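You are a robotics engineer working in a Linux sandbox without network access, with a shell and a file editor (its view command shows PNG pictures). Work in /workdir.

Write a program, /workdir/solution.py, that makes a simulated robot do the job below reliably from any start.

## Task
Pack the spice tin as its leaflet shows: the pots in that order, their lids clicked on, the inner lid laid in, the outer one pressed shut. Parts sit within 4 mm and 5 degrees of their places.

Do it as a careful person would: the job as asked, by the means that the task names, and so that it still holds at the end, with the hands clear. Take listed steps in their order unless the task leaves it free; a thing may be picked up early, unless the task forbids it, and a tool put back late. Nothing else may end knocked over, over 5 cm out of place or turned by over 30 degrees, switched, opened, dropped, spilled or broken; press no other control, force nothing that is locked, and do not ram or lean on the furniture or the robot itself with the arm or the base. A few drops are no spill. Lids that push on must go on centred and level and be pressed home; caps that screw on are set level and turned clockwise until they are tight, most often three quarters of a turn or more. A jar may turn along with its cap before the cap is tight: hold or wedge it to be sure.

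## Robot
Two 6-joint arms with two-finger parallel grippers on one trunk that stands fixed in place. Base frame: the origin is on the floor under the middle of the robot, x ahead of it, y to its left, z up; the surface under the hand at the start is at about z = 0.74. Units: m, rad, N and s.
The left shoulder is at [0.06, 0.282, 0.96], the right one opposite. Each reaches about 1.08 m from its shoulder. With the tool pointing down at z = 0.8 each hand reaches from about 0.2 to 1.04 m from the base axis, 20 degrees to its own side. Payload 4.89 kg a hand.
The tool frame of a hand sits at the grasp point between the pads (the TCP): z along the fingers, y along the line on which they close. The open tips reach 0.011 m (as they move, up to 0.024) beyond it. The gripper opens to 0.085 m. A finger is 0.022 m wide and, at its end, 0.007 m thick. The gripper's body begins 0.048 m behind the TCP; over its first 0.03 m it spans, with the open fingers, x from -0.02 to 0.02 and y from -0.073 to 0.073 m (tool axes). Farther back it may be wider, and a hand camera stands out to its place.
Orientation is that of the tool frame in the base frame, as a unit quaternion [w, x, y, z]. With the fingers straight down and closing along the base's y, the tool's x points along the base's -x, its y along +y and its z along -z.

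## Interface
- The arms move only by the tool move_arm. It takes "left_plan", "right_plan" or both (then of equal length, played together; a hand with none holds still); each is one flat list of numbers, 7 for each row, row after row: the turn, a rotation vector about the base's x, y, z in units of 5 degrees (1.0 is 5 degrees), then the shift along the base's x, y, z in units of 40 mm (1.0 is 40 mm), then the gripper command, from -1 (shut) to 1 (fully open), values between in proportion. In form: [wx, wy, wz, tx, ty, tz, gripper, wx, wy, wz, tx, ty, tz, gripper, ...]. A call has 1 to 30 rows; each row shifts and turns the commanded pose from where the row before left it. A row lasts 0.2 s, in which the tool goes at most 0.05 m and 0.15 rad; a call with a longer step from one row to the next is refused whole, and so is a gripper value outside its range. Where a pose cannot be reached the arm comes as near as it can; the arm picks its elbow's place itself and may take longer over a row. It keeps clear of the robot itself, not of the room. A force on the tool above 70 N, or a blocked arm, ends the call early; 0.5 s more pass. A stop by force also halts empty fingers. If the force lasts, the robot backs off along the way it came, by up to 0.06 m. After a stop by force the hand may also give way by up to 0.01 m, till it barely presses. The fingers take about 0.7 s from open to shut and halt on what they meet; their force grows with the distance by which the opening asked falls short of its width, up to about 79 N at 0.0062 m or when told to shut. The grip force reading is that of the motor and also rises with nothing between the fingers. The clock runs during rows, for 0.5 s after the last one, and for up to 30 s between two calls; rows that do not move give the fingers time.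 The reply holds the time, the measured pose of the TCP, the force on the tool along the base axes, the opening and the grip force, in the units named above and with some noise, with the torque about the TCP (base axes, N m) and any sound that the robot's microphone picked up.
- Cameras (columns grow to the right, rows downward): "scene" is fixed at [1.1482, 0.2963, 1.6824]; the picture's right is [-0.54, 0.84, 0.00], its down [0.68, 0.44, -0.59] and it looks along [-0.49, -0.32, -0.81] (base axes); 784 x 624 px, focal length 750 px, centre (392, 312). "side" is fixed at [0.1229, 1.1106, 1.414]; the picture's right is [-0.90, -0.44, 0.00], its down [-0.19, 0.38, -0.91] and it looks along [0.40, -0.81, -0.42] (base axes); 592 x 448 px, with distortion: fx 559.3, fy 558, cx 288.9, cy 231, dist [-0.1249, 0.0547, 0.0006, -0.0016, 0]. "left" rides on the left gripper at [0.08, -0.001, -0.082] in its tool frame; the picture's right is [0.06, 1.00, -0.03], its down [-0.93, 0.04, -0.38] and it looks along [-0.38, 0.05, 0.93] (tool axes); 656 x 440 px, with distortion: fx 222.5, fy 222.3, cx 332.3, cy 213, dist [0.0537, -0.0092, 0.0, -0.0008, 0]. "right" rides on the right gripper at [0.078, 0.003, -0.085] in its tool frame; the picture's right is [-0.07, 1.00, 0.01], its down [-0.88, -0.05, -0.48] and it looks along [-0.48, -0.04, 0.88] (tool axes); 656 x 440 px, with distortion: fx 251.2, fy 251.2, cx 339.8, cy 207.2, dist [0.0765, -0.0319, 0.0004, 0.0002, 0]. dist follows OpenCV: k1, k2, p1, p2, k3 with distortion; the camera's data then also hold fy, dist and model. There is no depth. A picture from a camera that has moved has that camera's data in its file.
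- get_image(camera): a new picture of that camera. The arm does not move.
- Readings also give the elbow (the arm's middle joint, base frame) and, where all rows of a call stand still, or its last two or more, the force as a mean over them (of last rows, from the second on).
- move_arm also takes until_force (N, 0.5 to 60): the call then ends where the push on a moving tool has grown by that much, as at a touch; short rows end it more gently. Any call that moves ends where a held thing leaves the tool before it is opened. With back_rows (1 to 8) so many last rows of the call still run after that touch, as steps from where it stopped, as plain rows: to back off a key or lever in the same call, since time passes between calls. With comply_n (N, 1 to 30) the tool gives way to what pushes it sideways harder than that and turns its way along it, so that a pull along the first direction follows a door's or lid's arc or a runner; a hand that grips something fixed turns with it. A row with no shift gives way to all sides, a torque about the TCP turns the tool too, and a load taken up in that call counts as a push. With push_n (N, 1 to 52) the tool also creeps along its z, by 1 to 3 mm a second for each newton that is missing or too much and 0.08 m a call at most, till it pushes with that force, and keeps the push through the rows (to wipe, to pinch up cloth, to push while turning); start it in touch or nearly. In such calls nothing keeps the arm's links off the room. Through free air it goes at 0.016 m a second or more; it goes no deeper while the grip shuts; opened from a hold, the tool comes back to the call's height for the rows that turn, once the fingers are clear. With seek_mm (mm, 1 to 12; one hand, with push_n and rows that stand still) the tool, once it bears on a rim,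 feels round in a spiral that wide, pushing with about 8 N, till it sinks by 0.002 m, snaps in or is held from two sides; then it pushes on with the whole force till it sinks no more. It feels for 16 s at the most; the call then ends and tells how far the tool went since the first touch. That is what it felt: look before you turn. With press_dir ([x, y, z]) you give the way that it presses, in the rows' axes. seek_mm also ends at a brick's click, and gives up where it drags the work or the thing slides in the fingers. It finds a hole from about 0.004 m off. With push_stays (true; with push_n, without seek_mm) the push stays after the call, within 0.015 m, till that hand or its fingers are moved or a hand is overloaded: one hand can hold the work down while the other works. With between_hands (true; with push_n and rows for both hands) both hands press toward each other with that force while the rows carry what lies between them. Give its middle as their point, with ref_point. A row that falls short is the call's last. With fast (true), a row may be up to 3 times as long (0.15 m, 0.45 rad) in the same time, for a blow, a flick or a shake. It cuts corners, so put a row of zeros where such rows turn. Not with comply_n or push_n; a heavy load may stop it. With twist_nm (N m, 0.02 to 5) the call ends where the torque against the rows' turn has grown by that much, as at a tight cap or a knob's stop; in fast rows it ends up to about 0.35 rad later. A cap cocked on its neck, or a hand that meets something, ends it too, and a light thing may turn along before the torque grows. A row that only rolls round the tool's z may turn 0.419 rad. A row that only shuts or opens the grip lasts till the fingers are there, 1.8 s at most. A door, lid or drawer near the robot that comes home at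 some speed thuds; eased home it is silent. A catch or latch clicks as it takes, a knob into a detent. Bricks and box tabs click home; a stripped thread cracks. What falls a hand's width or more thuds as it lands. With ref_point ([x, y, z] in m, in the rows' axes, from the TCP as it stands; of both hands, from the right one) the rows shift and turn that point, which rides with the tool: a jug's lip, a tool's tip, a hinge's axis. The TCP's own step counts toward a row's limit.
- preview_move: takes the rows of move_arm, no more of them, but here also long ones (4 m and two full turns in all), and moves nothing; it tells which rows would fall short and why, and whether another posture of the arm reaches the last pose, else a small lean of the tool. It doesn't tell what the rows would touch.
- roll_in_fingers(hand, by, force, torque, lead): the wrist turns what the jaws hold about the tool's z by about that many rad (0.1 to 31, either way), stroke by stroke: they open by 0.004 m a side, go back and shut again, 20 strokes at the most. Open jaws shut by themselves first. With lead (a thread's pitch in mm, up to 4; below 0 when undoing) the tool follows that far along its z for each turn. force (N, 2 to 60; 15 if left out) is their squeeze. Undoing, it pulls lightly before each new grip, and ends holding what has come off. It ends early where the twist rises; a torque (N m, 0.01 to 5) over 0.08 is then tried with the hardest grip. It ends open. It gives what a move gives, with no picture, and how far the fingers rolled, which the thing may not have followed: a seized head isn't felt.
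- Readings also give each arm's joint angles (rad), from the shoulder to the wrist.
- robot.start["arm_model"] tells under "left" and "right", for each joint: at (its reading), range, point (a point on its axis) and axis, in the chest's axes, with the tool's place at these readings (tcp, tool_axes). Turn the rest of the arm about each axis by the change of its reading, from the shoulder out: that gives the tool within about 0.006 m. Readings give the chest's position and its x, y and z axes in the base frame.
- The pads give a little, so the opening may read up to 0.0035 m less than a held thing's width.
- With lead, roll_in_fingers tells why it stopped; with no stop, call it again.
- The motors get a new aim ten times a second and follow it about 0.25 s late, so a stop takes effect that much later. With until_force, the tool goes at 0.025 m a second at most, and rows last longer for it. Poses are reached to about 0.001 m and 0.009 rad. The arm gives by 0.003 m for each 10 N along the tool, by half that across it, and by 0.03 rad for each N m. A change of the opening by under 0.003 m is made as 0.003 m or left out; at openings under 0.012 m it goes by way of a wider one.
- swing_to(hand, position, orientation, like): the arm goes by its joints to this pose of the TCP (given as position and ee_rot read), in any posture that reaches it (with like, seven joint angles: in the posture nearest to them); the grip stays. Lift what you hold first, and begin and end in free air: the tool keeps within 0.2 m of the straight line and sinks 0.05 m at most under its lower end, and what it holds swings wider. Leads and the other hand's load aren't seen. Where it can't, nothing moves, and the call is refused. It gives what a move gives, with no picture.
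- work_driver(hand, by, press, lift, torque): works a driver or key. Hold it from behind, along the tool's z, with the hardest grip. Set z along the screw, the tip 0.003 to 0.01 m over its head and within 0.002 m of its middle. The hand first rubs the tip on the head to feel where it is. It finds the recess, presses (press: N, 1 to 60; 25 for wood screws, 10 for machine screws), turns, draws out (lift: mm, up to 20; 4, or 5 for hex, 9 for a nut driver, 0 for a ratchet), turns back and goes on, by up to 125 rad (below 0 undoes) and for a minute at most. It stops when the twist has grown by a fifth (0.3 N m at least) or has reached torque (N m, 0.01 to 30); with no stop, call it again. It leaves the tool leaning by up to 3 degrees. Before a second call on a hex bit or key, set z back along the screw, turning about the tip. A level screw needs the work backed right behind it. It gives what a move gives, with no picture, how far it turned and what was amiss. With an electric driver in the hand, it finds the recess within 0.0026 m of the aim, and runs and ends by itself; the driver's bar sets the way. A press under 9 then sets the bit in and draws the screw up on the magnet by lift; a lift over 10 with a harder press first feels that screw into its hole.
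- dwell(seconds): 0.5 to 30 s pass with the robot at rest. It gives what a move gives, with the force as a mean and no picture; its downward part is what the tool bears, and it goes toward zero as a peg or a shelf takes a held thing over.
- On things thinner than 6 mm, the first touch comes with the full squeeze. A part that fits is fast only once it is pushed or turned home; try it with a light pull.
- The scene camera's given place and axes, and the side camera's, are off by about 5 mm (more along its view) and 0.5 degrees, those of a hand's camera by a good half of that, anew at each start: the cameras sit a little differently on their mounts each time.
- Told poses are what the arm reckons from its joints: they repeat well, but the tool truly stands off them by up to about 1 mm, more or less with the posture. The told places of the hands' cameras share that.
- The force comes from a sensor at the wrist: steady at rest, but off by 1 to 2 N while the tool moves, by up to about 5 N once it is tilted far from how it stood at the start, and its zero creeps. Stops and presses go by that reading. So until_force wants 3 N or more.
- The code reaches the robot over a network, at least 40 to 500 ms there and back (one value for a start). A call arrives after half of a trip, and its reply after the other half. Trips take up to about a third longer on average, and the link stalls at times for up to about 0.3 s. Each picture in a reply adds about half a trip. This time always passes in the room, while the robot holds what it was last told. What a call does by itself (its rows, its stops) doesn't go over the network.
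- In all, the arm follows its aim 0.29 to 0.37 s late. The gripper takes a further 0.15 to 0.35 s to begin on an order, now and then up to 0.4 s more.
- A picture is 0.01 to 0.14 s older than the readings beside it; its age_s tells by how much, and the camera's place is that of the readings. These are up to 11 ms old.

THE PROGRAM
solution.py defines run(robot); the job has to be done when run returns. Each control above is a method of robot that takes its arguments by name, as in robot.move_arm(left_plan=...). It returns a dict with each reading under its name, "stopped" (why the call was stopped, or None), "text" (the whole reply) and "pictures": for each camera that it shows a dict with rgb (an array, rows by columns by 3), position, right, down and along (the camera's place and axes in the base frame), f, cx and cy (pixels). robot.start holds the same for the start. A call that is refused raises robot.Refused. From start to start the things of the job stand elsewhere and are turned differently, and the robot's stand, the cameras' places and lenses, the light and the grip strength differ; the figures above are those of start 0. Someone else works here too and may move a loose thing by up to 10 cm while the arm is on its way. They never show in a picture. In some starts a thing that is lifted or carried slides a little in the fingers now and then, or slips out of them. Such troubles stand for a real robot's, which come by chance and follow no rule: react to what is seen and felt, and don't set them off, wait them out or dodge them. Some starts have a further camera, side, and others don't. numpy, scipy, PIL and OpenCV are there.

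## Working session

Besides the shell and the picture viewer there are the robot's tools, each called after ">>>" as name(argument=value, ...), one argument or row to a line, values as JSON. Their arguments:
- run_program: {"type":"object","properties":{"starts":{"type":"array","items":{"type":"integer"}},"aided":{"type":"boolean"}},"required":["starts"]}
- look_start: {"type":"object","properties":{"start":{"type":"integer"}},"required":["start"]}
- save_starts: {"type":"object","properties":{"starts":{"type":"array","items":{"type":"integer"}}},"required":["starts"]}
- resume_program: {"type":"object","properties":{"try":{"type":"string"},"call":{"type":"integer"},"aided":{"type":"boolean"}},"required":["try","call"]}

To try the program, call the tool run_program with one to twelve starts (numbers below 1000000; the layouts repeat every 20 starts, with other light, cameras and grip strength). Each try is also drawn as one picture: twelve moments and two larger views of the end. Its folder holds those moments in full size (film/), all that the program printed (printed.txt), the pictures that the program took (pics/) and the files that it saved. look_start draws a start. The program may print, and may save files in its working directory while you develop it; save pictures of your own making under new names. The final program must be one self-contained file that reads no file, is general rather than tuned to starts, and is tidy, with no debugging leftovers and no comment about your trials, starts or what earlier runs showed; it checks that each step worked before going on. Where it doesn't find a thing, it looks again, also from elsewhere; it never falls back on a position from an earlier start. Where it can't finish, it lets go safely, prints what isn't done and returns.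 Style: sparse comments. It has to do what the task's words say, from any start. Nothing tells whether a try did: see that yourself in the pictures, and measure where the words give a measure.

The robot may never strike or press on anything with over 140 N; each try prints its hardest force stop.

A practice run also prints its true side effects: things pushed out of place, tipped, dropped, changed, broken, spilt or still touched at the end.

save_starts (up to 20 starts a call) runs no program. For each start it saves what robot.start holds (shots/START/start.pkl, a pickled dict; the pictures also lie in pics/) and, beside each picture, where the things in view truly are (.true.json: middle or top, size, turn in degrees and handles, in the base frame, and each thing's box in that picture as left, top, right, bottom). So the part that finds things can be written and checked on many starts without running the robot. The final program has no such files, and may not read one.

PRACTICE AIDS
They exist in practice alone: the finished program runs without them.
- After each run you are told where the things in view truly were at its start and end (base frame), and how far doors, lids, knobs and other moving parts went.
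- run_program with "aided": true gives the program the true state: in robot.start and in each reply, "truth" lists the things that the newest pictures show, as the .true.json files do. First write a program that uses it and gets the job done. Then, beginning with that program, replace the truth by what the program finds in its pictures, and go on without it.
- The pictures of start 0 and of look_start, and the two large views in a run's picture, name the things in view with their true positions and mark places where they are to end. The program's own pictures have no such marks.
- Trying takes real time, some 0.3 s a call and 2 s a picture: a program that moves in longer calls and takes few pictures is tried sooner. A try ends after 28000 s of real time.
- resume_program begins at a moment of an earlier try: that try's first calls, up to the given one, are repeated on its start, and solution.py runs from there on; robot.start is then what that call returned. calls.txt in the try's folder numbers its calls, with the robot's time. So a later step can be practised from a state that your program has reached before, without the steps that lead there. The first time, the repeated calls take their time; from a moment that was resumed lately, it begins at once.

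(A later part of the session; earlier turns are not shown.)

```bash
cd /workdir && cat src/g_pack.py
```

```text
# ---------------------------------------------------------------- the job

Grasp = namedtuple("Grasp", "hand lean yaw")
Righting = namedtuple("Righting", "hand tcp tool width tipping")
LEANS = np.radians([0, 5, -5, 10, -10, 15, -15, 20, -20, 25, -25])
YAWS = np.radians(np.arange(-180, 180, 15))
POT_GRIP = 5.5 * MM
RING_RADIUS = 53.4
POT_LID_SEAT, OUTER_LID_SEAT = 28.0, 58.5


def grip_pose(thing, yaw, lean):
    """Pots are taken just under the rim, as the tin leaves no room beside them; lids by their knobs."""
    tool = thing.frame @ attitude(yaw, lean)
    off_centre = 0.012 * lean
    if thing.kind == "pot":
        tips = thing.top - thing.axis * POT_GRIP
    else:
        tips = thing.level(thing.shape.body) + thing.axis * (1.5 * MM + (0.011 - abs(off_centre)) * abs(np.sin(lean)))
    return tips - tool @ [off_centre, 0, tip_reach(thing.width)], tool


def levelled_pose(hand, foot, yaw, lean):
    """The tool's pose at which the held thing stands level on this point."""
    tool = attitude(yaw, lean)
    tool = hand.load((foot, tool)).frame.T @ tool
    return foot - tool @ hand.held.foot, tool


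class Packer(Table):
    def __init__(self, robot):
        super().__init__(robot)
        self.order, self.grasp = None, None

    # ---- planning

    def best_yaw(self, hand, thing, lean, slack, obstacles, yaws=YAWS):
        """The cost and the wrist's turn for gripping a thing that stands so, the jaws wider by slack."""
        options = [(np.inf, 0.0)]
        for yaw in yaws:
            tcp, tool = grip_pose(thing, yaw, lean)
            if self.reaches(hand, tcp, tool) and self.reaches(hand, self.hover(hand, tcp, tool) + UP * 0.03, tool):
                room = self.clearance(hand, tcp, tool, thing.width + slack, obstacles)
                if room > (-1.5 * MM if hand.held else 0.0):
                    posture = hand.posture(tcp, tool)
                    in_tin = apart(thing.foot, self.tin.foot) < self.tin.radius
                    options.append((3 * np.exp(-room / (2.5 * MM)) + 0.1 * abs(posture.roll) + posture.stretch
                                    + 3 * in_tin * apart(tcp + tool @ hand.mount.place, self.tin.foot), yaw))
        return min(options)

    def best_placing(self, hand, goal, lean, slack=0.006):
        obstacles = self.loose + self.fitted + [self.tin] + [
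            pot for pot in self.packed if pot.kind == "capped pot" and pot is not goal]
        offset = goal.foot - self.tin.foot
        radial = np.arctan2(offset[1], offset[0]) if apart(offset, (0, 0)) > 0.02 else 0.0
        obstacles = [thing for thing in obstacles if str(thing) != str(goal)]
        return self.best_yaw(hand, goal, lean, slack, obstacles, YAWS + radial)

    def plan(self, thing, foot):
        """The best grasp by which one hand can take a thing and stand it level on that point, or None."""
        best, grasp = np.inf, None
        others = [other for other in self.things if other is not thing and str(other) != str(thing)
                  or apart(other.foot, thing.foot) > thing.radius and other.kind == "pot lid"]
        for lean in LEANS:
            for hand in self.hands:
                if 5 * abs(lean) + 1 < best:
                    cost, yaw = self.best_yaw(hand, thing, lean, 0.014, others)
                    if cost < best:
                        cost += 5 * abs(lean) + self.best_placing(hand, thing.copy(foot, UP), lean)[0]
                    if cost < best:
                        best, grasp = cost, Grasp(hand, lean, yaw)
        return grasp

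    def plan_relay(self, thing, foot):
        """Where to bring a thing first, its place or a free one from which it can be taken on, and by what grasp."""
        for _ in range(4):
            grasp = self.plan(thing, foot)
            if grasp and thing.kind != "pot lid knob":
                return foot, grasp
            for spot in self.free_spots(thing.radius + 0.02, (self.tin.foot[0] - 0.16, 0.0))[:80:4]:
                grasp = self.plan(thing, spot)
                if grasp and self.plan(thing.copy(spot, UP), foot):
                    return spot, grasp
            self.edges[min(self.hands, key=lambda hand: apart(hand.shoulder, thing.foot))] += 0.02
        raise Trouble(f"there is no way to bring the {thing} to its place")

    def slot(self, index):
        """Where a pot belongs. The leaflet's top is the far side; the ring keeps to the pots already in."""
        floor = self.tin.level(TIN_FLOOR)
        if index == len(RING):
            return floor
        turned = np.angle(1j * sum(complex(*(pot.foot - floor)[:2]) * np.exp(-1j * angle)
                                   for pot, angle in zip(self.packed, RING)) or 1)
        turned -= np.clip(turned, -0.015, 0.015)
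        return floor + RING_RADIUS * self.unit * heading(RING[index] - np.pi / 2 + turned)

    # ---- taking

    def measure(self, thing, grasp):
        """Looks at a thing from two places, ending over it. Returns None if it is no longer there."""
        hand, level = grasp.hand, thing.copy(axis=UP)
        tcp, tool = grip_pose(level, grasp.yaw, grasp.lean)
        over = self.hover(hand, tcp, tool)
        hand.opening = thing.width + 0.014
        beside = [over + 0.06 * heading(grasp.yaw + angle) + UP * 0.015 for angle in (0, 0.8, -0.8, 1.6, -1.6, 2.2, -2.2)]
        beside = [place for place in beside if self.reaches(hand, place, tool)
                  and self.clearance(hand, place, tool, hand.opening, []) > 0]
        self.travel(hand, (beside + [over])[0], tool)
        views = [hand.look()]
        hand.go((over, tool))
        views.append(hand.look())
        found = [other for other in self.review(views[1], thing.kind, thing.foot, 0.13) if str(other) == str(thing)
                 and apart(other.foot, thing.foot) < 0.015]
        if not found:
            self.loose = [other for other in self.loose if other is not thing]
            view = self.look_over(thing.foot, 0.12)
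            if view:
                self.review(view, thing.kind, thing.foot, 0.2)
            return None
        thing = found[0]
        both = thing.copy()
        fit([both], views, np.array([6, 4, 3, 2, 1, 1]) * MM, rise=0.008, lean=0.01 if str(thing) == "pot lid" else 0.2)
        if min(support(view, both)[0] for view in views) < 0.8 * LEAST_SCORE[thing.kind]:
            return None
        if both.tilt < 3:
            both = both.copy(both.top - UP * both.shape.height * self.unit, UP)
        thing.foot, thing.axis = both.foot, both.axis
        return thing

    def take(self, thing, grasp):
        hand, self.grasp = grasp.hand, grasp
        tcp, tool = grip_pose(thing, grasp.yaw, grasp.lean)
        near = tcp + thing.axis * (0.012 if thing.kind == "pot" else 0.022)
        self.travel(hand, self.hover(hand, near, tool), tool)
        if not hand.approach(near):
            touched = True
        elif thing.kind == "pot":
            touched = hand.feel(tcp, step=4 * MM)
        else:
            # Lids are gripped just over their plates, which are felt for.
            if hand.feel(tcp - thing.axis * 0.008):
                thing.foot += thing.axis * ((hand.tcp - tcp) @ thing.axis + 1.5 * MM
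                                            + tip_reach(thing.width) - tip_reach(hand.gap))
            touched = (hand.tcp - tcp) @ thing.axis > 5.5 * MM
            tcp = grip_pose(thing, grasp.yaw, grasp.lean)[0]
        if touched:
            raise Trouble(f"the fingers met something over the {thing}")
        hand.go((tcp, tool))
        self.close_on(hand, thing, thing.width)
        hand.held.foot[1] = 0.0
        hand.go((tcp + UP * 0.015, tool), step=0.008)

    def close_on(self, hand, thing, width):
        hand.set_jaws(width - 0.015 if thing.kind == "pot" else 0.0)
        if not -0.008 < hand.gap - width < 0.002:
            hand.set_jaws(width + 0.014)
            raise Trouble(f"the fingers missed the {thing}")
        hand.hold(thing if thing.spice else Thing(str(thing), thing.foot, thing.unit, thing.axis))
        self.loose = [other for other in self.loose if other is not thing]

    def fetch(self, kind, foot, spice=None):
        """Takes up a thing with a hand that can stand it on that point."""
        def remoteness(thing):
            same_side = np.sign(thing.foot[1] - self.tin.foot[1]) * (foot[1] - self.tin.foot[1])
            in_the_way = apart(thing.foot, self.tin.foot) < self.tin.radius
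            return apart(thing.foot, foot) - 2 * min(thing.score, 0.55) - 3 * same_side - in_the_way

        like = Thing(kind, foot, self.unit, spice=spice)
        for _ in range(10):
            if not any(str(thing) == str(like) for thing in self.loose):
                self.search(like)
            thing = min((thing for thing in self.loose if str(thing) == str(like)), key=remoteness)
            if thing.kind == "pot" and thing.tilt > 40:
                self.right_pot(thing)
                continue
            stop, grasp = self.plan_relay(thing, foot)
            thing = self.measure(thing, grasp)
            if thing:
                self.take(thing, grasp)
                if stop is foot:
                    return grasp.hand
                self.set_down(grasp.hand, stop)
        raise Trouble(f"the {like} could not be taken")

    # ---- righting a pot that has fallen over

    def fallen_grips(self, pot):
        """Ways to grip it from above, by its flanks or its ends, and to tip it on; the roomiest first."""
        angle = np.radians(min(pot.tilt - 20, 52) if pot.tilt < 160 else 72)
        others, grips = [thing for thing in self.things if thing is not pot], []
        yaws = YAWS + np.arctan2(pot.axis[1], pot.axis[0])
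        for hand, yaw, lean, sign in product(self.hands, yaws, (0.0, 0.4, -0.4), (1, -1)):
            tool = attitude(yaw, lean)
            if abs(tool[:, 1] @ pot.axis) < 0.1:
                width, hinge, tips = pot.width, tool[:, 1], 0.01 * pot.axis[2] * pot.axis + 0.004 * tool[:, 2]
            elif abs(tool[:, 1] @ pot.axis) > 0.97 and not lean:
                width, hinge, tips = pot.shape.height * pot.unit, tool[:, 0], UP * pot.radius / 2
            else:
                continue
            tcp, tipping = pot.middle + tips - tool[:, 2] * tip_reach(width), turn(sign * angle * hinge)
            steepness = -(tipping @ tool)[2, 2]
            if (tipping @ pot.axis)[2] > pot.axis[2] and steepness > 0.55 and self.reaches(hand, tcp + UP * 0.1, tool):
                room = self.clearance(hand, tcp, tool, width + 0.008, others)
                if room > -MM:
                    grips.append((min(room, 0.005) + 0.002 * steepness, Righting(hand, tcp, tool, width, tipping)))
        return [grip for _, grip in sorted(grips, key=lambda pair: -pair[0])]

    def plan_righting(self, pot):
        """A grip, and the tool's pose with the pot tipped onto its edge at a free place."""
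        others = [thing for thing in self.things if thing is not pot]
        spots = self.free_spots(pot.radius + 0.02, (self.tin.foot[0] - 0.16, 0.0), others)[:90:3]
        for grip, spot, aside in product(self.fallen_grips(pot), spots, (0.0, 0.5, -0.5, 1.0, -1.0)):
            fingers = grip.tipping @ grip.tool[:, 2]
            turned = turn(UP * (aside - np.arctan2(fingers[1], fingers[0]))) @ grip.tipping
            tipped = pot.copy(turned @ (pot.foot - pot.middle), turned @ pot.axis)
            tcp, tool = spot - UP * tipped.span[0] + turned @ (grip.tcp - pot.middle), turned @ grip.tool
            points = gripper_points(round(grip.width + 0.008, 3), tuple(grip.hand.mount.place)) @ tool.T + tcp
            if (points[:, 2].min() > self.mat + 0.008 and self.reaches(grip.hand, tcp, tool)
                    and self.clearance(grip.hand, tcp, tool, grip.width + 0.008, others) > 0.008):
                return grip, tcp, tool
        raise Trouble(f"there is no way to right the {pot}")

    def right_pot(self, pot):
        """Tips a pot over its edge on the mat: from its rim onto its side, or from its side onto its foot."""
        views = [self.look_over(pot.middle + [x, y, 0], 0.05) for x, y in ((-0.03, 0.05), (-0.03, -0.05), (0.01, 0.0))]
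        pot = self.review_fallen(views, pot, 0.04) if all(views) else pot
        if pot is None or pot.tilt < 25:
            return
        (hand, start, start_tool, width, _), tcp, tool = self.plan_righting(pot)
        hand.opening = width + 0.008
        self.travel(hand, self.hover(hand, start, start_tool), start_tool)
        if not hand.approach(start):
            raise Trouble(f"the fingers met something over the {pot}")
        self.close_on(hand, pot, width)
        try:
            hand.go((start + UP * 0.03, start_tool), step=0.008)
            self.travel(hand, self.hover(hand, tcp, tool), tool)
        finally:
            if hand.held:
                hand.feel(at_height(hand.aim, self.mat), force=3.5, step=4 * MM)
                pot, hand.held = hand.load(), None
                hand.set_jaws(width + 0.008)
                hand.go((hand.aim - 0.035 * hand.aim_tool[:, 2], hand.aim_tool), step=0.005)
        self.search(pot, at_height(pot.middle, self.mat))

    # ---- putting

    def inspect(self, hand, tool, rise=0.0):
        """Measures the tin, the pots in it and what the hand holds."""
        for higher in (0.0, 0.08, 0.0, 0.04):
            pose = self.vantage(hand, self.tin.level(TIN_LEDGE), tool, rise + higher)
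            if pose is None:
                continue
            self.travel(hand, *pose)
            view = hand.look()
            if hand.held:
                self.check_load(hand, view)
            if self.track_tin(view):
                return
        raise Trouble("the tin was not found")

    def check_load(self, hand, view):
        """Sees how the held thing sits in the fingers; of a pot's lid they hide too much for that."""
        pose = view.tcp, view.tool
        load = hand.load(pose)
        if load.kind != "pot lid":
            fit([load], [view], np.array([4, 3, 2, 1, 1]) * MM, rise=0.002, lean=0.03)
            if support(view, load)[0] > max(LEAST_SCORE[load.kind], support(view, hand.load(pose))[0]):
                hand.hold(load, pose)
        view.hide_thing(hand.load(pose))

    def track_tin(self, view):
        """Follows the tin and its pots; tells whether the picture was a good one of them."""
        foot, score, _ = follow(view, self.tin, (5, 3, 2, 1, 1))
        moved = score < LEAST_SCORE["tin"]
        if moved:
            foot = next(iter(self.sightings(view, "tin", self.tin.foot, 0.15)), self.tin).foot
        shift = at_height(foot - self.tin.foot, 0)
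        for thing in self.packed + self.fitted + [self.tin]:
            thing.foot = thing.foot + shift
        if not moved and not self.fitted:
            for pot in self.packed:
                self.track_pot(view, pot)
        return not moved

    def track_pot(self, view, pot):
        options = [follow(view, pot, (2, 1.5, 1, 1))]
        if options[0][1] < LEAST_SCORE[pot.kind] and options[0][2] > 0.6:
            options += [follow(view, other, (2, 1, 1)) for _, other in spot(view, pot, pot.radius, 3, rise=0.0)]
        foot, score, share = max(options, key=lambda option: option[1])
        pot.score = score * (share > 0.3)
        if pot.score > 0.7 * LEAST_SCORE[pot.kind]:
            pot.foot = foot

    def bring(self, hand, goal):
        """Carries the held thing to the tin; returns the tool's pose for standing it on goal()."""
        for again in (False, True):
            cost, yaw = self.best_placing(hand, hand.held.copy(goal(), UP), self.grasp.lean)
            if cost == np.inf:
                raise Trouble(f"the place of the {hand.held} is out of reach")
            pose = levelled_pose(hand, goal(), yaw, self.grasp.lean)
            if not again:
                self.inspect(hand, pose[1])
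        self.travel(hand, self.hover(hand, *pose), pose[1])
        return pose

    def lower(self, hand, tcp, tool, start):
        """Comes in clear of the tin's ledge and feels down from start (m); returns how far short it touched."""
        inward = at_height(self.tin.foot - hand.load((tcp, tool)).foot, 0) * 0.05
        if hand.approach(*[tcp + inward + UP * (start + more) for more in (0.032, 0.004)], tcp + UP * start):
            hand.go((tcp + UP * start, tool))
            hand.feel(tcp - UP * 0.006, force=3.5)
        return hand.tcp[2] - tcp[2]

    def let_go(self, hand):
        thing = hand.load()
        hand.held = None
        hand.set_jaws(thing.width + 0.005)
        hand.go((hand.aim + UP * 0.02, hand.aim_tool), step=0.008)
        return thing

    def set_down(self, hand, near):
        """Stands the held thing on a free part of the mat."""
        taken = []
        for spot in self.free_spots(hand.held.radius + 0.015, near):
            cost, yaw = self.best_placing(hand, hand.held.copy(spot, UP), self.grasp.lean)
            if cost < np.inf and all(apart(spot, other) > 0.06 for other in taken):
                tcp, tool = levelled_pose(hand, spot, yaw, self.grasp.lean)
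                self.travel(hand, self.hover(hand, tcp, tool), tool)
                hand.feel(tcp - UP * 0.015, force=3.5, step=4 * MM)
                if hand.tcp[2] - tcp[2] < 0.015:
                    self.loose.append(self.let_go(hand))
                    return
                taken.append(spot)
        raise Trouble(f"there is no room to put the {hand.held} down")

    def press(self, hand):
        """Presses the held lid down by steps till it is heard to snap, then eases off."""
        def bear(down):
            # Under load the arm gives outward as well as upward.
            aside = np.clip((touch - hand.tcp) / 2 + (hand.force - rest) / 8000, -MM, MM) - 0.14 * down * outward
            return hand.play(hand.rows_to(hand.aim + at_height(aside, -down), hand.aim_tool, 1.8 * MM), rest=2)

        rest, touch, snapped = hand.force, hand.tcp, hand.heard_snap
        outward = heading(hand.posture(hand.aim, hand.aim_tool).bearing)
        while not snapped and (hand.force - rest)[2] < 57 and touch[2] - hand.aim[2] < 0.05:
            stopped = bear(np.clip((61 - (hand.force - rest)[2]) / 3500, MM, 5 * MM))
            snapped = hand.heard_snap
            if stopped:
                break
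        while hand.aim[2] < min(hand.tcp[2], touch[2]) - MM:
            bear(max(hand.aim[2] - hand.tcp[2] - 0.5 * MM, -7 * MM))
        return snapped

    def slide(self, pot, foot):
        """Draws a pot over the tin's floor, the fingertips laid on it."""
        gap = 34 * self.unit
        for lean in LEANS:
            cost, yaw, hand = min(((*self.best_placing(hand, pot, lean, gap - pot.width), hand) for hand in self.hands),
                                  key=lambda option: option[0] + (option[2] is not self.grasp.hand))
            if cost < np.inf:
                tcp, tool = grip_pose(pot, yaw, lean)
                hand.opening = gap
                self.travel(hand, self.hover(hand, tcp, tool), tool)
                if hand.approach(tcp + UP * 0.018) and hand.feel(tcp - UP * 0.008):
                    start, way = hand.aim - UP * 2 * MM, at_height(foot - pot.foot, 0)
                    for place in (start, start + way, start + way + UP * 0.008):
                        hand.play(hand.rows_to(place, tool, MM), rest=1)
                return

    def straighten(self, rise=0.04):
        """Looks into the tin and slides any pot that stands off its place back there."""
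        hand, tool = self.grasp.hand, self.grasp.hand.aim_tool
        for tolerance in np.linspace(2.4, 3.6, 10) * MM:
            self.inspect(hand, tool, rise)
            misses = [apart(pot.foot, self.slot(index)) for index, pot in enumerate(self.packed)]
            worst = int(np.argmax(misses))
            if misses[worst] < tolerance:
                return
            self.slide(self.packed[worst], self.slot(worst))
        raise Trouble(f"the {self.packed[worst]} does not stay in its place")

    # ---- the steps

    def find_kit(self):
        views = self.survey()
        self.guess_scale(views)
        self.take_stock(views)
        for hand in reversed(self.hands):
            self.calibrate(hand, views)

    def learn_order(self):
        self.order = self.read_leaflet()

    def roomiest(self, index):
        """The point by a slot that keeps farthest from the tin's wall and the pots already in."""
        slot, radius = self.slot(index), SHAPES["pot"].radius * self.unit
        steps = np.linspace(-2.5, 2.5, 51) * MM
        points = slot + np.stack(np.meshgrid(steps, steps, 0.0), -1).reshape(-1, 3)
        gaps = [TIN_BORE * self.unit + 0.6 * MM - radius - np.hypot(*(points - self.tin.foot).T[:2])]
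        gaps += [np.hypot(*(points - pot.foot).T[:2]) - 2 * radius for pot in self.packed]
        return points[np.argmax(np.minimum(np.min(gaps, 0), 1.2 * MM) - 0.2 * np.linalg.norm(points - slot, axis=1))]

    def insert_pot(self, index):
        spice, slot = self.order[index], self.slot(index)
        for pot in self.loose:
            if pot.spice == spice and np.linalg.norm(pot.foot - slot) < 0.012 and pot.tilt < 6:
                self.loose.remove(pot)
                return pot
        hand = self.fetch("pot", slot, spice)
        for _ in range(3):
            if self.lower(hand, *self.bring(hand, partial(self.roomiest, index)), 38 * self.unit) < POT_GRIP + 0.006:
                return self.let_go(hand)
        raise Trouble(f"the {hand.held} does not go into its place")

    def pack_pot(self, index):
        if len(self.packed) == index:
            pot = self.insert_pot(index)
            self.packed.append(pot.copy(at_height(pot.foot, self.slot(index)[2]), UP))
        for rise in (0.04, 0.02, 0.08):
            self.straighten(rise)
            if self.packed[index].score > 0.3:
                return
        raise Trouble(f"the {self.packed.pop()} is not seen in its place")

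    def snap_on(self, hand, seat):
        if not any(self.lower(hand, *self.bring(hand, seat), 9 * self.unit) < 3.2 * MM and self.press(hand)
                   for _ in range(3)):
            raise Trouble(f"the {hand.held} does not snap on")

    def cap_pot(self, index):
        pot = self.packed[index]
        if pot.kind == "pot":
            hand = self.fetch("pot lid", pot.level(POT_LID_SEAT))
            self.snap_on(hand, partial(pot.level, POT_LID_SEAT))
            astray = at_height(self.slot(index) - hand.load().foot, 0)
            hand.play(hand.rows_to(hand.aim + astray, hand.aim_tool, MM), rest=1)
            self.packed[index] = Thing("capped pot", at_height(hand.load().foot, pot.foot[2]), self.unit, spice=pot.spice)
            self.let_go(hand)
        self.straighten()

    def lay_inner_lid(self):
        seat = partial(self.tin.level, TIN_LEDGE)
        hand = self.fetch("inner lid", seat())
        if all(self.lower(hand, *self.bring(hand, seat), 20 * self.unit) > 3 * MM for _ in range(4)):
            raise Trouble("the inner lid does not go in")
        self.check_lid(hand, self.let_go(hand), seat())

    def shut_tin(self):
        seat = partial(self.tin.level, OUTER_LID_SEAT)
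        hand = self.fetch("outer lid", seat())
        self.snap_on(hand, seat)
        self.check_lid(hand, self.let_go(hand), seat())

    def check_lid(self, hand, lid, seat):
        """Makes sure that a big lid lies level on its seat."""
        seen = lid
        for rise in (0.06, 0.1, 0.03):
            view = self.look_over(seat, rise, [hand] + self.hands)
            seen = next(iter(self.sightings(view, lid.kind, seat, 0.06) if view else []), seen)
            if seen is not lid and apart(seen.foot, seat) < 4 * MM and seen.foot[2] - seat[2] < 4 * MM and seen.tilt < 4:
                self.fitted.append(seen)
                return
        if seen is not lid:
            self.loose.append(seen)
            raise Trouble(f"the {lid} lies askew")
        print(f"The {lid} was felt to go home, but could not be made out afterwards.")
        self.fitted.append(lid)

    def free_hands(self):
        for hand in self.hands:
            if hand.held:
                self.set_down(hand, hand.tcp)
            if hand.lost:
                lost, hand.lost = hand.lost, None
                self.search(lost, at_height(lost.foot, self.mat), self.tin.foot)

    def steps(self):
        yield "finding the kit", self.find_kit
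        yield "reading the leaflet", self.learn_order
        for index in range(len(SPICES)):
            yield f"packing pot {index + 1}", partial(self.pack_pot, index)
        for index in range(len(SPICES)):
            yield f"clicking the lid onto pot {index + 1}", partial(self.cap_pot, index)
        yield "laying the inner lid in", self.lay_inner_lid
        yield "pressing the outer lid shut", self.shut_tin

    def attempt(self, name, step):
        for _ in range(6):
            try:
                self.free_hands()
                step()
                return True
            except Trouble as trouble:
                print(f"{name}: {trouble}")
        return False

    def withdraw(self):
        for hand in self.hands:
            self.travel(hand, hand.berth, DOWN)


def run(robot):
    packer = Packer(robot)
    steps = list(packer.steps())
    while steps and packer.attempt(*steps[0]):
        steps.pop(0)
    packer.attempt("clearing the hands", packer.withdraw)
    print("Not done: " + "; ".join(name for name, _ in steps) if steps else "The tin is packed and shut.")
```

```bash
cd /workdir && cat src/f_table.py src/c_stray.py
```

```text
# ---------------------------------------------------------------- what stands where

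TABLE_HEIGHT = 0.74
MAT_THICKNESS = 0.01
LEAST_SCORE = {"tin": 0.25, "pot": 0.55, "pot lid": 0.38, "pot lid knob": 0.6, "upturned pot": 0.7,
               "capped pot": 0.45, "inner lid": 0.35, "outer lid": 0.3}


class Table:
    """Both hands and all that they have found out about the work place."""

    def __init__(self, robot):
        self.hands = [Hand(robot, "right"), Hand(robot, "left")]
        self.mat, self.unit = TABLE_HEIGHT + MAT_THICKNESS, MM
        self.tin = self.leaflet = self.mat_outline = None
        self.loose, self.packed, self.fitted = [], [], []
        self.tones = {spice: tone(colour) for spice, colour in SPICES.items()}
        self.edges = {hand: hand.outward * hand.lane + 0.1 for hand in self.hands}

    @property
    def things(self):
        return self.loose + self.packed + self.fitted + [self.tin] * (self.tin is not None)

    def reaches(self, hand, tcp, tool):
        """Whether the arm gets there, clear of the other hand and without its forearm straying far past the kit."""
        posture = hand.posture(tcp, tool)
        other = next(other.berth for other in self.hands if other is not hand)
        spare = min(0.803 - posture.stretch, (2.85 - abs(posture.roll)) / 10,
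                    self.edges[hand] + 0.055 - hand.outward * posture.forearm[1], hand.outward * (tcp - other)[1] - 0.03,
                    apart(other, tcp) - 0.2, apart(other, tcp - 0.24 * tool[:, 2]) - 0.2)
        # A carry that has begun may use up some of the reserve that it was planned with.
        return spare > (-0.008 if hand.held else 0.0)

    def clearance(self, hand, tcp, tool, gap, obstacles):
        points = gripper_points(round(gap, 3), tuple(hand.mount.place)) @ tool.T + tcp
        margins = [thing.distance(points).min() for thing in obstacles if apart(thing.foot, tcp) < thing.radius + 0.15]
        if self.leaflet:
            margins.append(self.leaflet.distance(points).min() - 0.015)
        return min(margins + [self.edges[hand] + 0.1 - np.max(hand.outward * points[:, 1])])

    def hover(self, hand, tcp, tool):
        """The same place, just high enough for the hand and its load to pass over everything."""
        highest = max([self.mat + 0.075] + [thing.span[1] for thing in self.things])
        hang = max(0.026, -hand.load((np.zeros(3), tool)).span[0] if hand.held else 0.0)
        return at_height(tcp, highest + hang + 0.012)

    def travel(self, hand, tcp, tool):
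        for other in self.hands:
            if other is not hand and np.linalg.norm(other.aim - other.berth) > 0.02:
                other.go(*self.route(other, other.berth, DOWN))
        hand.go(*self.route(hand, np.array(tcp, float), tool))

    def route(self, hand, tcp, tool):
        ends = [(hand.aim, hand.aim_tool), (tcp, tool)]
        return [(at_height(place, max(place[2], self.hover(hand, place, turned)[2])), turned)
                for place, turned in ends] + ends[1:]

    def vantage(self, hand, point, tool, rise):
        """A pose within reach, turned as little as may be, from which the camera sees this point well; or None."""
        for yaw in np.radians([0, 30, -30, 60, -60, 100, -100]):
            turned = turn(UP * yaw) @ tool
            ray = turned @ hand.mount.axes @ [0, -0.36, 1] - 0.4 * UP
            height = (self.hover(hand, point, turned) + turned @ hand.mount.place - point)[2] + rise
            ideal = point + ray * height / ray[2] - turned @ hand.mount.place
            for offset in disc(0, 0, 0.1 + rise / 2):
                tcp = ideal + [*offset, 0]
                if self.reaches(hand, tcp, turned) and self.clearance(hand, tcp, turned, hand.gap, []) > 0:
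                    return tcp, turned
        return None

    def look_over(self, point, rise, hands=None):
        """A picture of the place round a point, by whichever hand gets there; or None."""
        for lean in np.radians([0, 15, 30]):
            for hand in hands or sorted(self.hands, key=lambda hand: apart(hand.shoulder, point)):
                pose = self.vantage(hand, point, attitude(0.0, lean), rise)
                if pose:
                    self.travel(hand, *pose)
                    return hand.look()
        return None

    def survey(self):
        views = []
        for hand in self.hands:
            hand.opening = WIDE_OPEN
            for x in (0.56, 0.67, 0.78):
                self.travel(hand, [x, hand.lane, self.mat + 0.3], DOWN)
                views.append(hand.look())
        return views

    def sweep(self, *first):
        """Closer pictures of these points and then of the whole mat, each taken when it is asked for."""
        places = [self.tin.foot + [x, y, 0] for y in (0.0, -0.2, 0.2, -0.35, 0.35) for x in (-0.19, 0.03)]
        for rise, place in chain(product((0.12, 0.04), first), product((0.12, 0.04), places)):
            view = self.look_over(place, rise)
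            if view:
                yield view

    def has_room(self, view, thing):
        """Whether a loose thing could be there: clear of the leaflet, and beside or upon the tin and its contents."""
        ray = thing.top - view.place
        if self.leaflet and self.leaflet.distance(view.place + ray[None] * (self.mat - view.place[2]) / ray[2])[0] < 0:
            return False
        if thing.kind == "tin" or not self.tin:
            return True
        inside = apart(thing.foot, self.tin.foot) + thing.radius < self.tin.radius + 0.005
        if thing.kind == "pot lid knob" and apart(thing.foot, self.tin.foot) > self.tin.radius:
            return False
        for other in self.packed + self.fitted + [self.tin] * (not inside):
            distance = apart(thing.foot, other.foot) / (thing.radius + other.radius)
            alike = other.kind == thing.kind or other.kind == "capped pot" and "pot" in thing.kind
            below = thing.foot[2] + thing.slant < other.level(other.shape.body - 6)[2]
            if distance < 0.8 and below or distance < 0.25 and alike:
                return False
        return True

    def sightings(self, view, kind, around=None, reach=None, heights=(0,)):
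        """The loose things of one kind that a picture shows round a point, at about these heights over it."""
        candidates, found = [], []
        for height in heights:
            foot = (at_height(view.tcp, self.mat) if around is None else around) + UP * height * self.unit
            if "pot lid" in kind:
                # The clear plate cannot be made out against the tin.
                kind = "pot lid knob" if foot[2] > self.mat + 0.025 else "pot lid"
            candidates += spot(view, Thing(kind, foot, self.unit), reach or view.place[2] - self.mat,
                               10 if "pot" in kind else 3, askew=around is not None)
        for score, thing in sorted(candidates, key=lambda pair: -pair[0]):
            if score > LEAST_SCORE[thing.kind] and self.has_room(view, thing) and all(
                    apart(thing.foot, other.foot) > 1.6 * thing.radius for other in found):
                thing.score = score
                found.append(thing)
        return found

    def guess_scale(self, views):
        def fitness(unit):
            scores = [score for view in views[1::3]
                      for score, _ in spot(view, Thing("pot", at_height(view.tcp, self.mat), unit), 0.3, 4, rise=0.0)]
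            return sum(sorted(scores)[-5:])

        self.unit = max(np.arange(0.92, 1.25, 0.04) * MM, key=fitness)
        pots = [pot for view in views[1::3] for pot in self.sightings(view, "pot") if pot.score > 0.7]
        if len(pots) < 3:
            raise Trouble("the pots were not found")
        fit(pots, views, np.array([9, 9, 6, 6, 4, 4, 2, 2]) * MM, rise=0.01, lean=0.05, scale=0.04,
            mounts=[hand.mount for hand in self.hands])
        self.unit, self.mat = pots[0].unit, np.percentile([pot.foot[2] for pot in pots], 60)

    def take_stock(self, views):
        tins = [tin for view in views for tin in self.sightings(view, "tin")]
        if not tins:
            raise Trouble("the tin was not found")
        self.tin = max(tins, key=lambda tin: sum(other.score for other in tins if apart(tin.foot, other.foot) < 0.01))
        facing = [view for view in views if view.tcp[0] > self.tin.foot[0] - 0.12]
        self.leaflet = find_leaflet(facing or views, self.tin)[1]
        self.loose = self.find_pots(views)
        for view in views:
            for kind in ("outer lid", "inner lid", "pot lid"):
                self.review(view, kind)
        sure = [thing for thing in self.things if thing.score > LEAST_SCORE[thing.kind] + 0.1]
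        for hand in self.hands:
            self.edges[hand] = max(self.edges[hand], *[hand.outward * thing.foot[1] + thing.radius for thing in sure])
        self.mat_outline = ConvexHull([thing.foot[:2] + offset for thing in sure if thing.kind != "pot"
                                       for offset in disc(0, 0, 0.6 * thing.radius)]).equations

    def find_pots(self, views):
        """All seven pots, told apart by their colours; more pictures are taken till none is missing."""
        pots, tones = [], []
        for count, view in enumerate(chain(views, self.sweep()), 1):
            for pot in self.sightings(view, "pot"):
                if all(apart(pot.foot, other.foot) > 1.3 * pot.radius for other in pots):
                    pots.append(pot)
                    tones.append([])
                same = np.argmin([apart(pot.foot, other.foot) for other in pots])
                pots[same] = max(pot, pots[same], key=lambda pot: pot.score)
                tones[same].append(spice_tone(view, pot))
            if count >= len(views) and len(pots) >= len(SPICES):
                costs = np.array([np.sum((np.median(seen, 0) - tone(list(SPICES.values()))) ** 2, 1) + 0.02 / len(seen)
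                                  for seen in tones])
                rows, columns = linear_sum_assignment(costs)
                if costs[rows, columns].max() < 0.15:
                    for row, column in zip(rows, columns):
                        pots[row].spice = list(SPICES)[column]
                        self.tones[pots[row].spice] = np.median(tones[row], 0)
                    return [pots[row] for row in rows]
        raise Trouble("not all the pots were found")

    def review(self, view, kind, *where):
        """Brings the list of loose things up to date from a picture; returns those that it shows."""
        def mistaken(lid, other):
            beside = np.linalg.norm(np.cross(other.top - lid.top, unit_length(lid.top - view.place)))
            return str(other) != "pot lid" and beside < other.width / 2 + 0.005 and (
                other.kind == "capped pot" or other in self.loose and support(view, other)[0] > 0.2)

        found = [thing for thing in self.sightings(view, kind, *where) if apart(thing.foot, self.tin.foot) < 0.6]
        if kind == "pot":
            found = self.name_pots(view, found)
        elif kind in BIG_LIDS:
            found = found[:1]
        else:
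            found = [lid for lid in found if not any(mistaken(lid, other) for other in self.things)]
        for thing in found:
            same = [other for other in self.loose if str(other) == str(thing)
                    and (str(thing) != "pot lid" or apart(thing.foot, other.foot) < 1.5 * thing.radius)]
            thing.score = max([thing.score] + [other.score for other in same])
            self.loose = [other for other in self.loose if other not in same] + [thing]
        return found

    def review_fallen(self, views, like, reach):
        """Returns this pot, entered as loose, if the pictures show it lying on its side or on its rim."""
        def allowed(middles):
            gaps = [np.linalg.norm(middles - pot.middle, axis=1) - 1.2 * pot.radius for pot in self.things if pot.spice]
            return np.min(gaps + [self.leaflet.distance(middles) - 0.01, 0.035 - abs(middles[:, 2] - self.mat - 0.04)], 0) > 0

        self.loose = [other for other in self.loose if other.spice != like.spice]
        score, pot = spot_fallen(views, like, self.tones[like.spice], reach, allowed)
        if score < 0.35 + 0.17 / len(views):
            bases = [base for base in self.sightings(views[-1], "upturned pot", at_height(like.middle, self.mat), reach)
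                     if all(apart(base.foot, other.foot) > other.radius for other in self.loose)]
            if not bases:
                return None
            fit(bases[:1], views, rise=0.008)
            pot = like.copy(bases[0].top, -UP)
        floor = self.tin.level(TIN_FLOOR)[2] if apart(pot.middle, self.tin.foot) < self.tin.radius else 0.0
        pot.foot[2] += max(0.0, floor - pot.span[0])
        self.loose.append(pot)
        return pot

    def search(self, like, *first):
        """Looks till one more thing like this is known, however and on whatever it lies."""
        def known():
            return sum(str(thing) == str(like) for thing in self.loose)

        before = known()
        for view in self.sweep(*first):
            below = at_height((view.tcp + view.place) / 2, self.mat)
            self.review(view, like.kind, below, 0.2, (0, 18, 38, TIN_LEDGE, 66))
            if known() == before and like.kind == "pot":
                self.review_fallen([view], like.copy(below + UP * 0.01, UP), 0.18)
            if known() > before:
                return
        raise Trouble(f"the {like} was not found")

    def name_pots(self, view, pots):
        taken = [thing.spice for thing in self.packed + [hand.held for hand in self.hands if hand.held]]
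        spices = [spice for spice in SPICES if spice not in taken]
        costs = np.zeros((len(pots), len(spices)))
        for row, pot in enumerate(pots):
            there = [other.spice for other in self.loose if apart(pot.foot, other.foot) < pot.radius / 2]
            costs[row] = [np.linalg.norm(spice_tone(view, pot) - self.tones[spice]) - 0.1 * (spice in there) for spice in spices]
        for row, column in zip(*linear_sum_assignment(np.minimum(costs, 0.25))):
            if costs[row, column] < 0.25:
                pots[row].spice = spices[column]
        return [pot for pot in pots if pot.spice]

    def free_spots(self, radius, near, obstacles=None):
        """Places on the mat with that much room round them, the nearest first."""
        steps = np.arange(-0.45, 0.45, 0.015)
        spots = np.stack(np.meshgrid(steps, steps, 0.0), -1).reshape(-1, 3) + at_height(self.tin.foot, self.mat)
        spots = spots[np.max(spots[:, :2] @ self.mat_outline[:, :2].T + self.mat_outline[:, 2], 1) < -0.02]
        for thing in obstacles or self.things:
            spots = spots[np.hypot(*(spots - thing.foot).T[:2]) > thing.radius + radius]
        return sorted(spots, key=lambda spot: apart(spot, near))

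    def calibrate(self, hand, views):
        """Finds how the camera really sits: from views with the wrist turned, and a touch of the mat."""
        middle = at_height(self.tin.foot + [-0.09, hand.outward * 0.1, 0], self.mat + 0.15)
        while hand.posture(middle, DOWN).stretch > 0.77:
            middle += at_height(hand.shoulder - middle, 0) * 0.02
        views = [view for view in views if view.mount is hand.mount]
        bearing = hand.posture(middle, DOWN).bearing
        for yaw, shift in ((-2.1, 0.0), (0.0, 0.0), (2.1, 0.0), (2.1, -0.08)):
            self.travel(hand, middle + [shift, 0, 0], attitude(bearing - hand.outward * yaw))
            views.append(hand.look())
        things = [thing.copy() for thing in self.things if apart(thing.foot, middle) < 0.25]
        fit(things, views, np.array([8, 6, 6, 4, 4, 2]) * MM, rise=0.005, lean=0.1, scale=0.02, mounts=[hand.mount])
        things = [thing for thing in things
                  if all(score > 0.3 for score, share in (support(view, thing) for view in views[-4:]) if share > 0.7)]
        fit(things, views, np.array([3, 2, 2, 1, 1]) * MM, rise=0.005, lean=0.1, scale=0.02, mounts=[hand.mount])
        if len(things) < 3:
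            raise Trouble(f"the {hand.side} camera could not be calibrated")
        self.unit = things[0].unit
        for view in views[-4:]:
            for kind in ("pot", "pot lid"):
                self.review(view, kind)
        heights = np.array([thing.foot[2] for thing in things])
        seen_at = np.median(heights[heights > np.percentile(heights, 75) - 3 * MM])
        felt_at = self.touch_mat(hand, middle)
        if abs(felt_at - seen_at) > 0.012:
            raise Trouble("the mat was not where the camera saw it")
        hand.mount.error[:3] += hand.mount.axes.T @ [0, 0, seen_at - felt_at]
        hand.mount.calibrated = True
        for thing in self.things:
            thing.foot[2] += felt_at - self.mat
            thing.unit = self.unit
        self.mat = self.tin.foot[2] = felt_at

    def touch_mat(self, hand, near):
        hand.opening = 0.0
        for spot in self.free_spots(0.025, near):
            tcp, tool = spot + UP * tip_reach(0.0), attitude(0.0)
            if self.reaches(hand, tcp + UP * 0.1, tool) and self.clearance(hand, tcp, tool, 0.0, self.things) > 0.008:
                self.travel(hand, self.hover(hand, tcp, tool), tool)
                hand.feel(tcp + UP * 0.015, step=5 * MM)
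                hand.feel(tcp - UP * 0.02)
                height = hand.tcp[2] - tip_reach(0.0)
                hand.go((self.hover(hand, tcp, tool), tool))
                return height
        raise Trouble("no free place was found on the mat")

    def read_leaflet(self):
        """The spices in the order of the steps: round the ring, then the middle."""
        readings = []
        for distance, place in ((0.34, (0.12, 0.3)), (0.3, (0.2, 0.15)), (0.36, (0.0, 0.3)), (0.27, (0.1, 0.15))):
            view = self.face_leaflet(distance, place)
            likeness, leaflet = find_leaflet([view], self.tin) if view else (0.0, None)
            if likeness > 0.65:
                self.leaflet = leaflet
                ring = read_order(view, leaflet, FROM_ABOVE)
                if ring and ring in readings + [read_order(view, leaflet, STEP_ICONS)]:
                    return ring
                readings.append(ring)
        raise Trouble("the leaflet could not be read")

    def face_leaflet(self, distance, place):
        target = self.leaflet.at([place])[0]
        for aside in (0.0, 0.2, -0.2, 0.4, -0.4, 0.6, -0.6):
            tool = attitude(self.leaflet.pose[3] + aside, np.radians(45))
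            for hand in sorted(self.hands, key=lambda hand: apart(hand.shoulder, target)):
                tcp = target - tool @ (distance * hand.mount.axes @ [0, -0.33, 0.94] + hand.mount.place)
                if self.reaches(hand, tcp, tool) and self.clearance(hand, tcp, tool, WIDE_OPEN, self.things) > 0.01:
                    hand.opening = WIDE_OPEN
                    self.travel(hand, tcp, tool)
                    return hand.look()
        return None


# ---------------------------------------------------------------- finding a pot that has fallen over

# Heights on a pot's wall: the foot, the label's two edges and the rim, and then some where it is plain.
WALL_MARKS = np.array([1.6, 11.2, 27.5, 33.4, 6.4, 16.5, 22.0])


def unit_length(vectors):
    return vectors / (np.linalg.norm(vectors, axis=-1, keepdims=True) + 1e-9)


def wall_cues(view, spice):
    """For each pixel the way that an edge runs, as a vector at twice its angle, and how unlike the spice it is."""
    down, right = np.gradient(np.log(view.rgb + 25), axis=(0, 1))
    edges = np.mean((down - 1j * right) ** 2, -1)
    edges *= view.clear / (np.abs(edges) + 0.04 * np.abs(edges) ** 0.5 + 1e-9)
    unlike = np.clip(np.linalg.norm(tone(view.rgb) - spice, axis=-1) - 0.25, 0, 0.5)
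    return cv2.GaussianBlur(np.dstack([edges.real, edges.imag, unlike]).astype(np.float32), (0, 0), 0.8)


def wall_match(view, cues, unit, middles, axes):
    """How well a picture shows the near side of a pot's wall, for many poses at once."""
    eye = view.place - middles
    near = unit_length(eye - axes * np.sum(eye * axes, 1, keepdims=True))
    wall = unit * (25.3 * heading(np.linspace(-1.45, 1.45, 11)) + (WALL_MARKS - 16.7)[:, None, None] * UP)
    pixels = view.project(middles[:, None] + wall.reshape(-1, 3) @ np.stack([near, np.cross(axes, near), axes], 1))
    cues = cv2.remap(cues, pixels.astype(np.float32), None, cv2.INTER_LINEAR).reshape(-1, 7, 11, 3)
    pixels = pixels.reshape(-1, 7, 11, 2)

    def agreement(cues, runs):
        x, y = np.moveaxis(unit_length(runs), -1, 0)
        return cues[..., 0] * (x * x - y * y) + cues[..., 1] * 2 * x * y

    arcs = agreement(cues[:, :, 1:-1], pixels[:, :, 2:] - pixels[:, :, :-2]).mean(2)
    flanks = agreement(cues[:, 4:, ::10], pixels[:, 3:4, ::10] - pixels[:, :1, ::10]).mean(1)
    edges = np.maximum(np.hstack([arcs[:, :4], flanks]) + 0.1, 0.02)
    return np.prod(edges, 1) ** (1 / 6) - 0.6 * np.maximum(arcs[:, 4:], 0).mean(1) - 0.4 * cues[:, 5:, 2:-2, 2].mean((1, 2))


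def spot_fallen(views, like, spice, reach, allowed):
    """The likeliest pose of a pot that lies anyhow within reach of like; allowed tells where its middle may be."""
    rng, cues = np.random.default_rng(0), [wall_cues(view, spice) for view in views]

    def rate(middles, axes):
        return np.mean([wall_match(*seen, like.unit, middles, axes) for seen in zip(views, cues)], 0) - ~allowed(middles)

    def guesses(count, doubt):
        spread = reach * np.sqrt(rng.random((count, 1))) * heading(rng.uniform(0, 2 * np.pi, count))
        middles = like.middle + spread + UP * doubt * rng.uniform(-0.01, 0.04, (count, 1))
        axes = unit_length(heading(rng.uniform(0, 2 * np.pi, count)) + UP * doubt * rng.standard_cauchy((count, 1)))
        best = np.argsort(-rate(middles, axes))[:12]
        return middles[best], axes[best]

    middles, axes = np.hstack([guesses(int(150000 * reach), doubt) for doubt in (0, 1) * 6])
    for spread in np.geomspace(1.0, 0.1, 20):
        jolts = spread * rng.normal(size=(50, len(middles), 7)) * (rng.random((50, len(middles), 7)) < 0.5)
        jolts[0] = 0
        middles = middles + 0.004 * jolts[..., :3] + 0.015 * jolts[..., 6:] * unit_length(middles - views[0].place)
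        axes = unit_length(axes + 0.25 * jolts[..., 3:6])
        middles[-5:], axes[-5:] = middles[-5:] + 5 * like.unit * axes[-5:], -axes[-5:]
        scores = rate(middles.reshape(-1, 3), axes.reshape(-1, 3)).reshape(50, -1)
        kept = np.argsort(-scores.max(0))[:int(0.9 * scores.shape[1])]
        middles, axes = middles[scores.argmax(0)[kept], kept], axes[scores.argmax(0)[kept], kept]
    return scores.max(), like.copy(middles[0] - 16.7 * like.unit * axes[0], axes[0])
```

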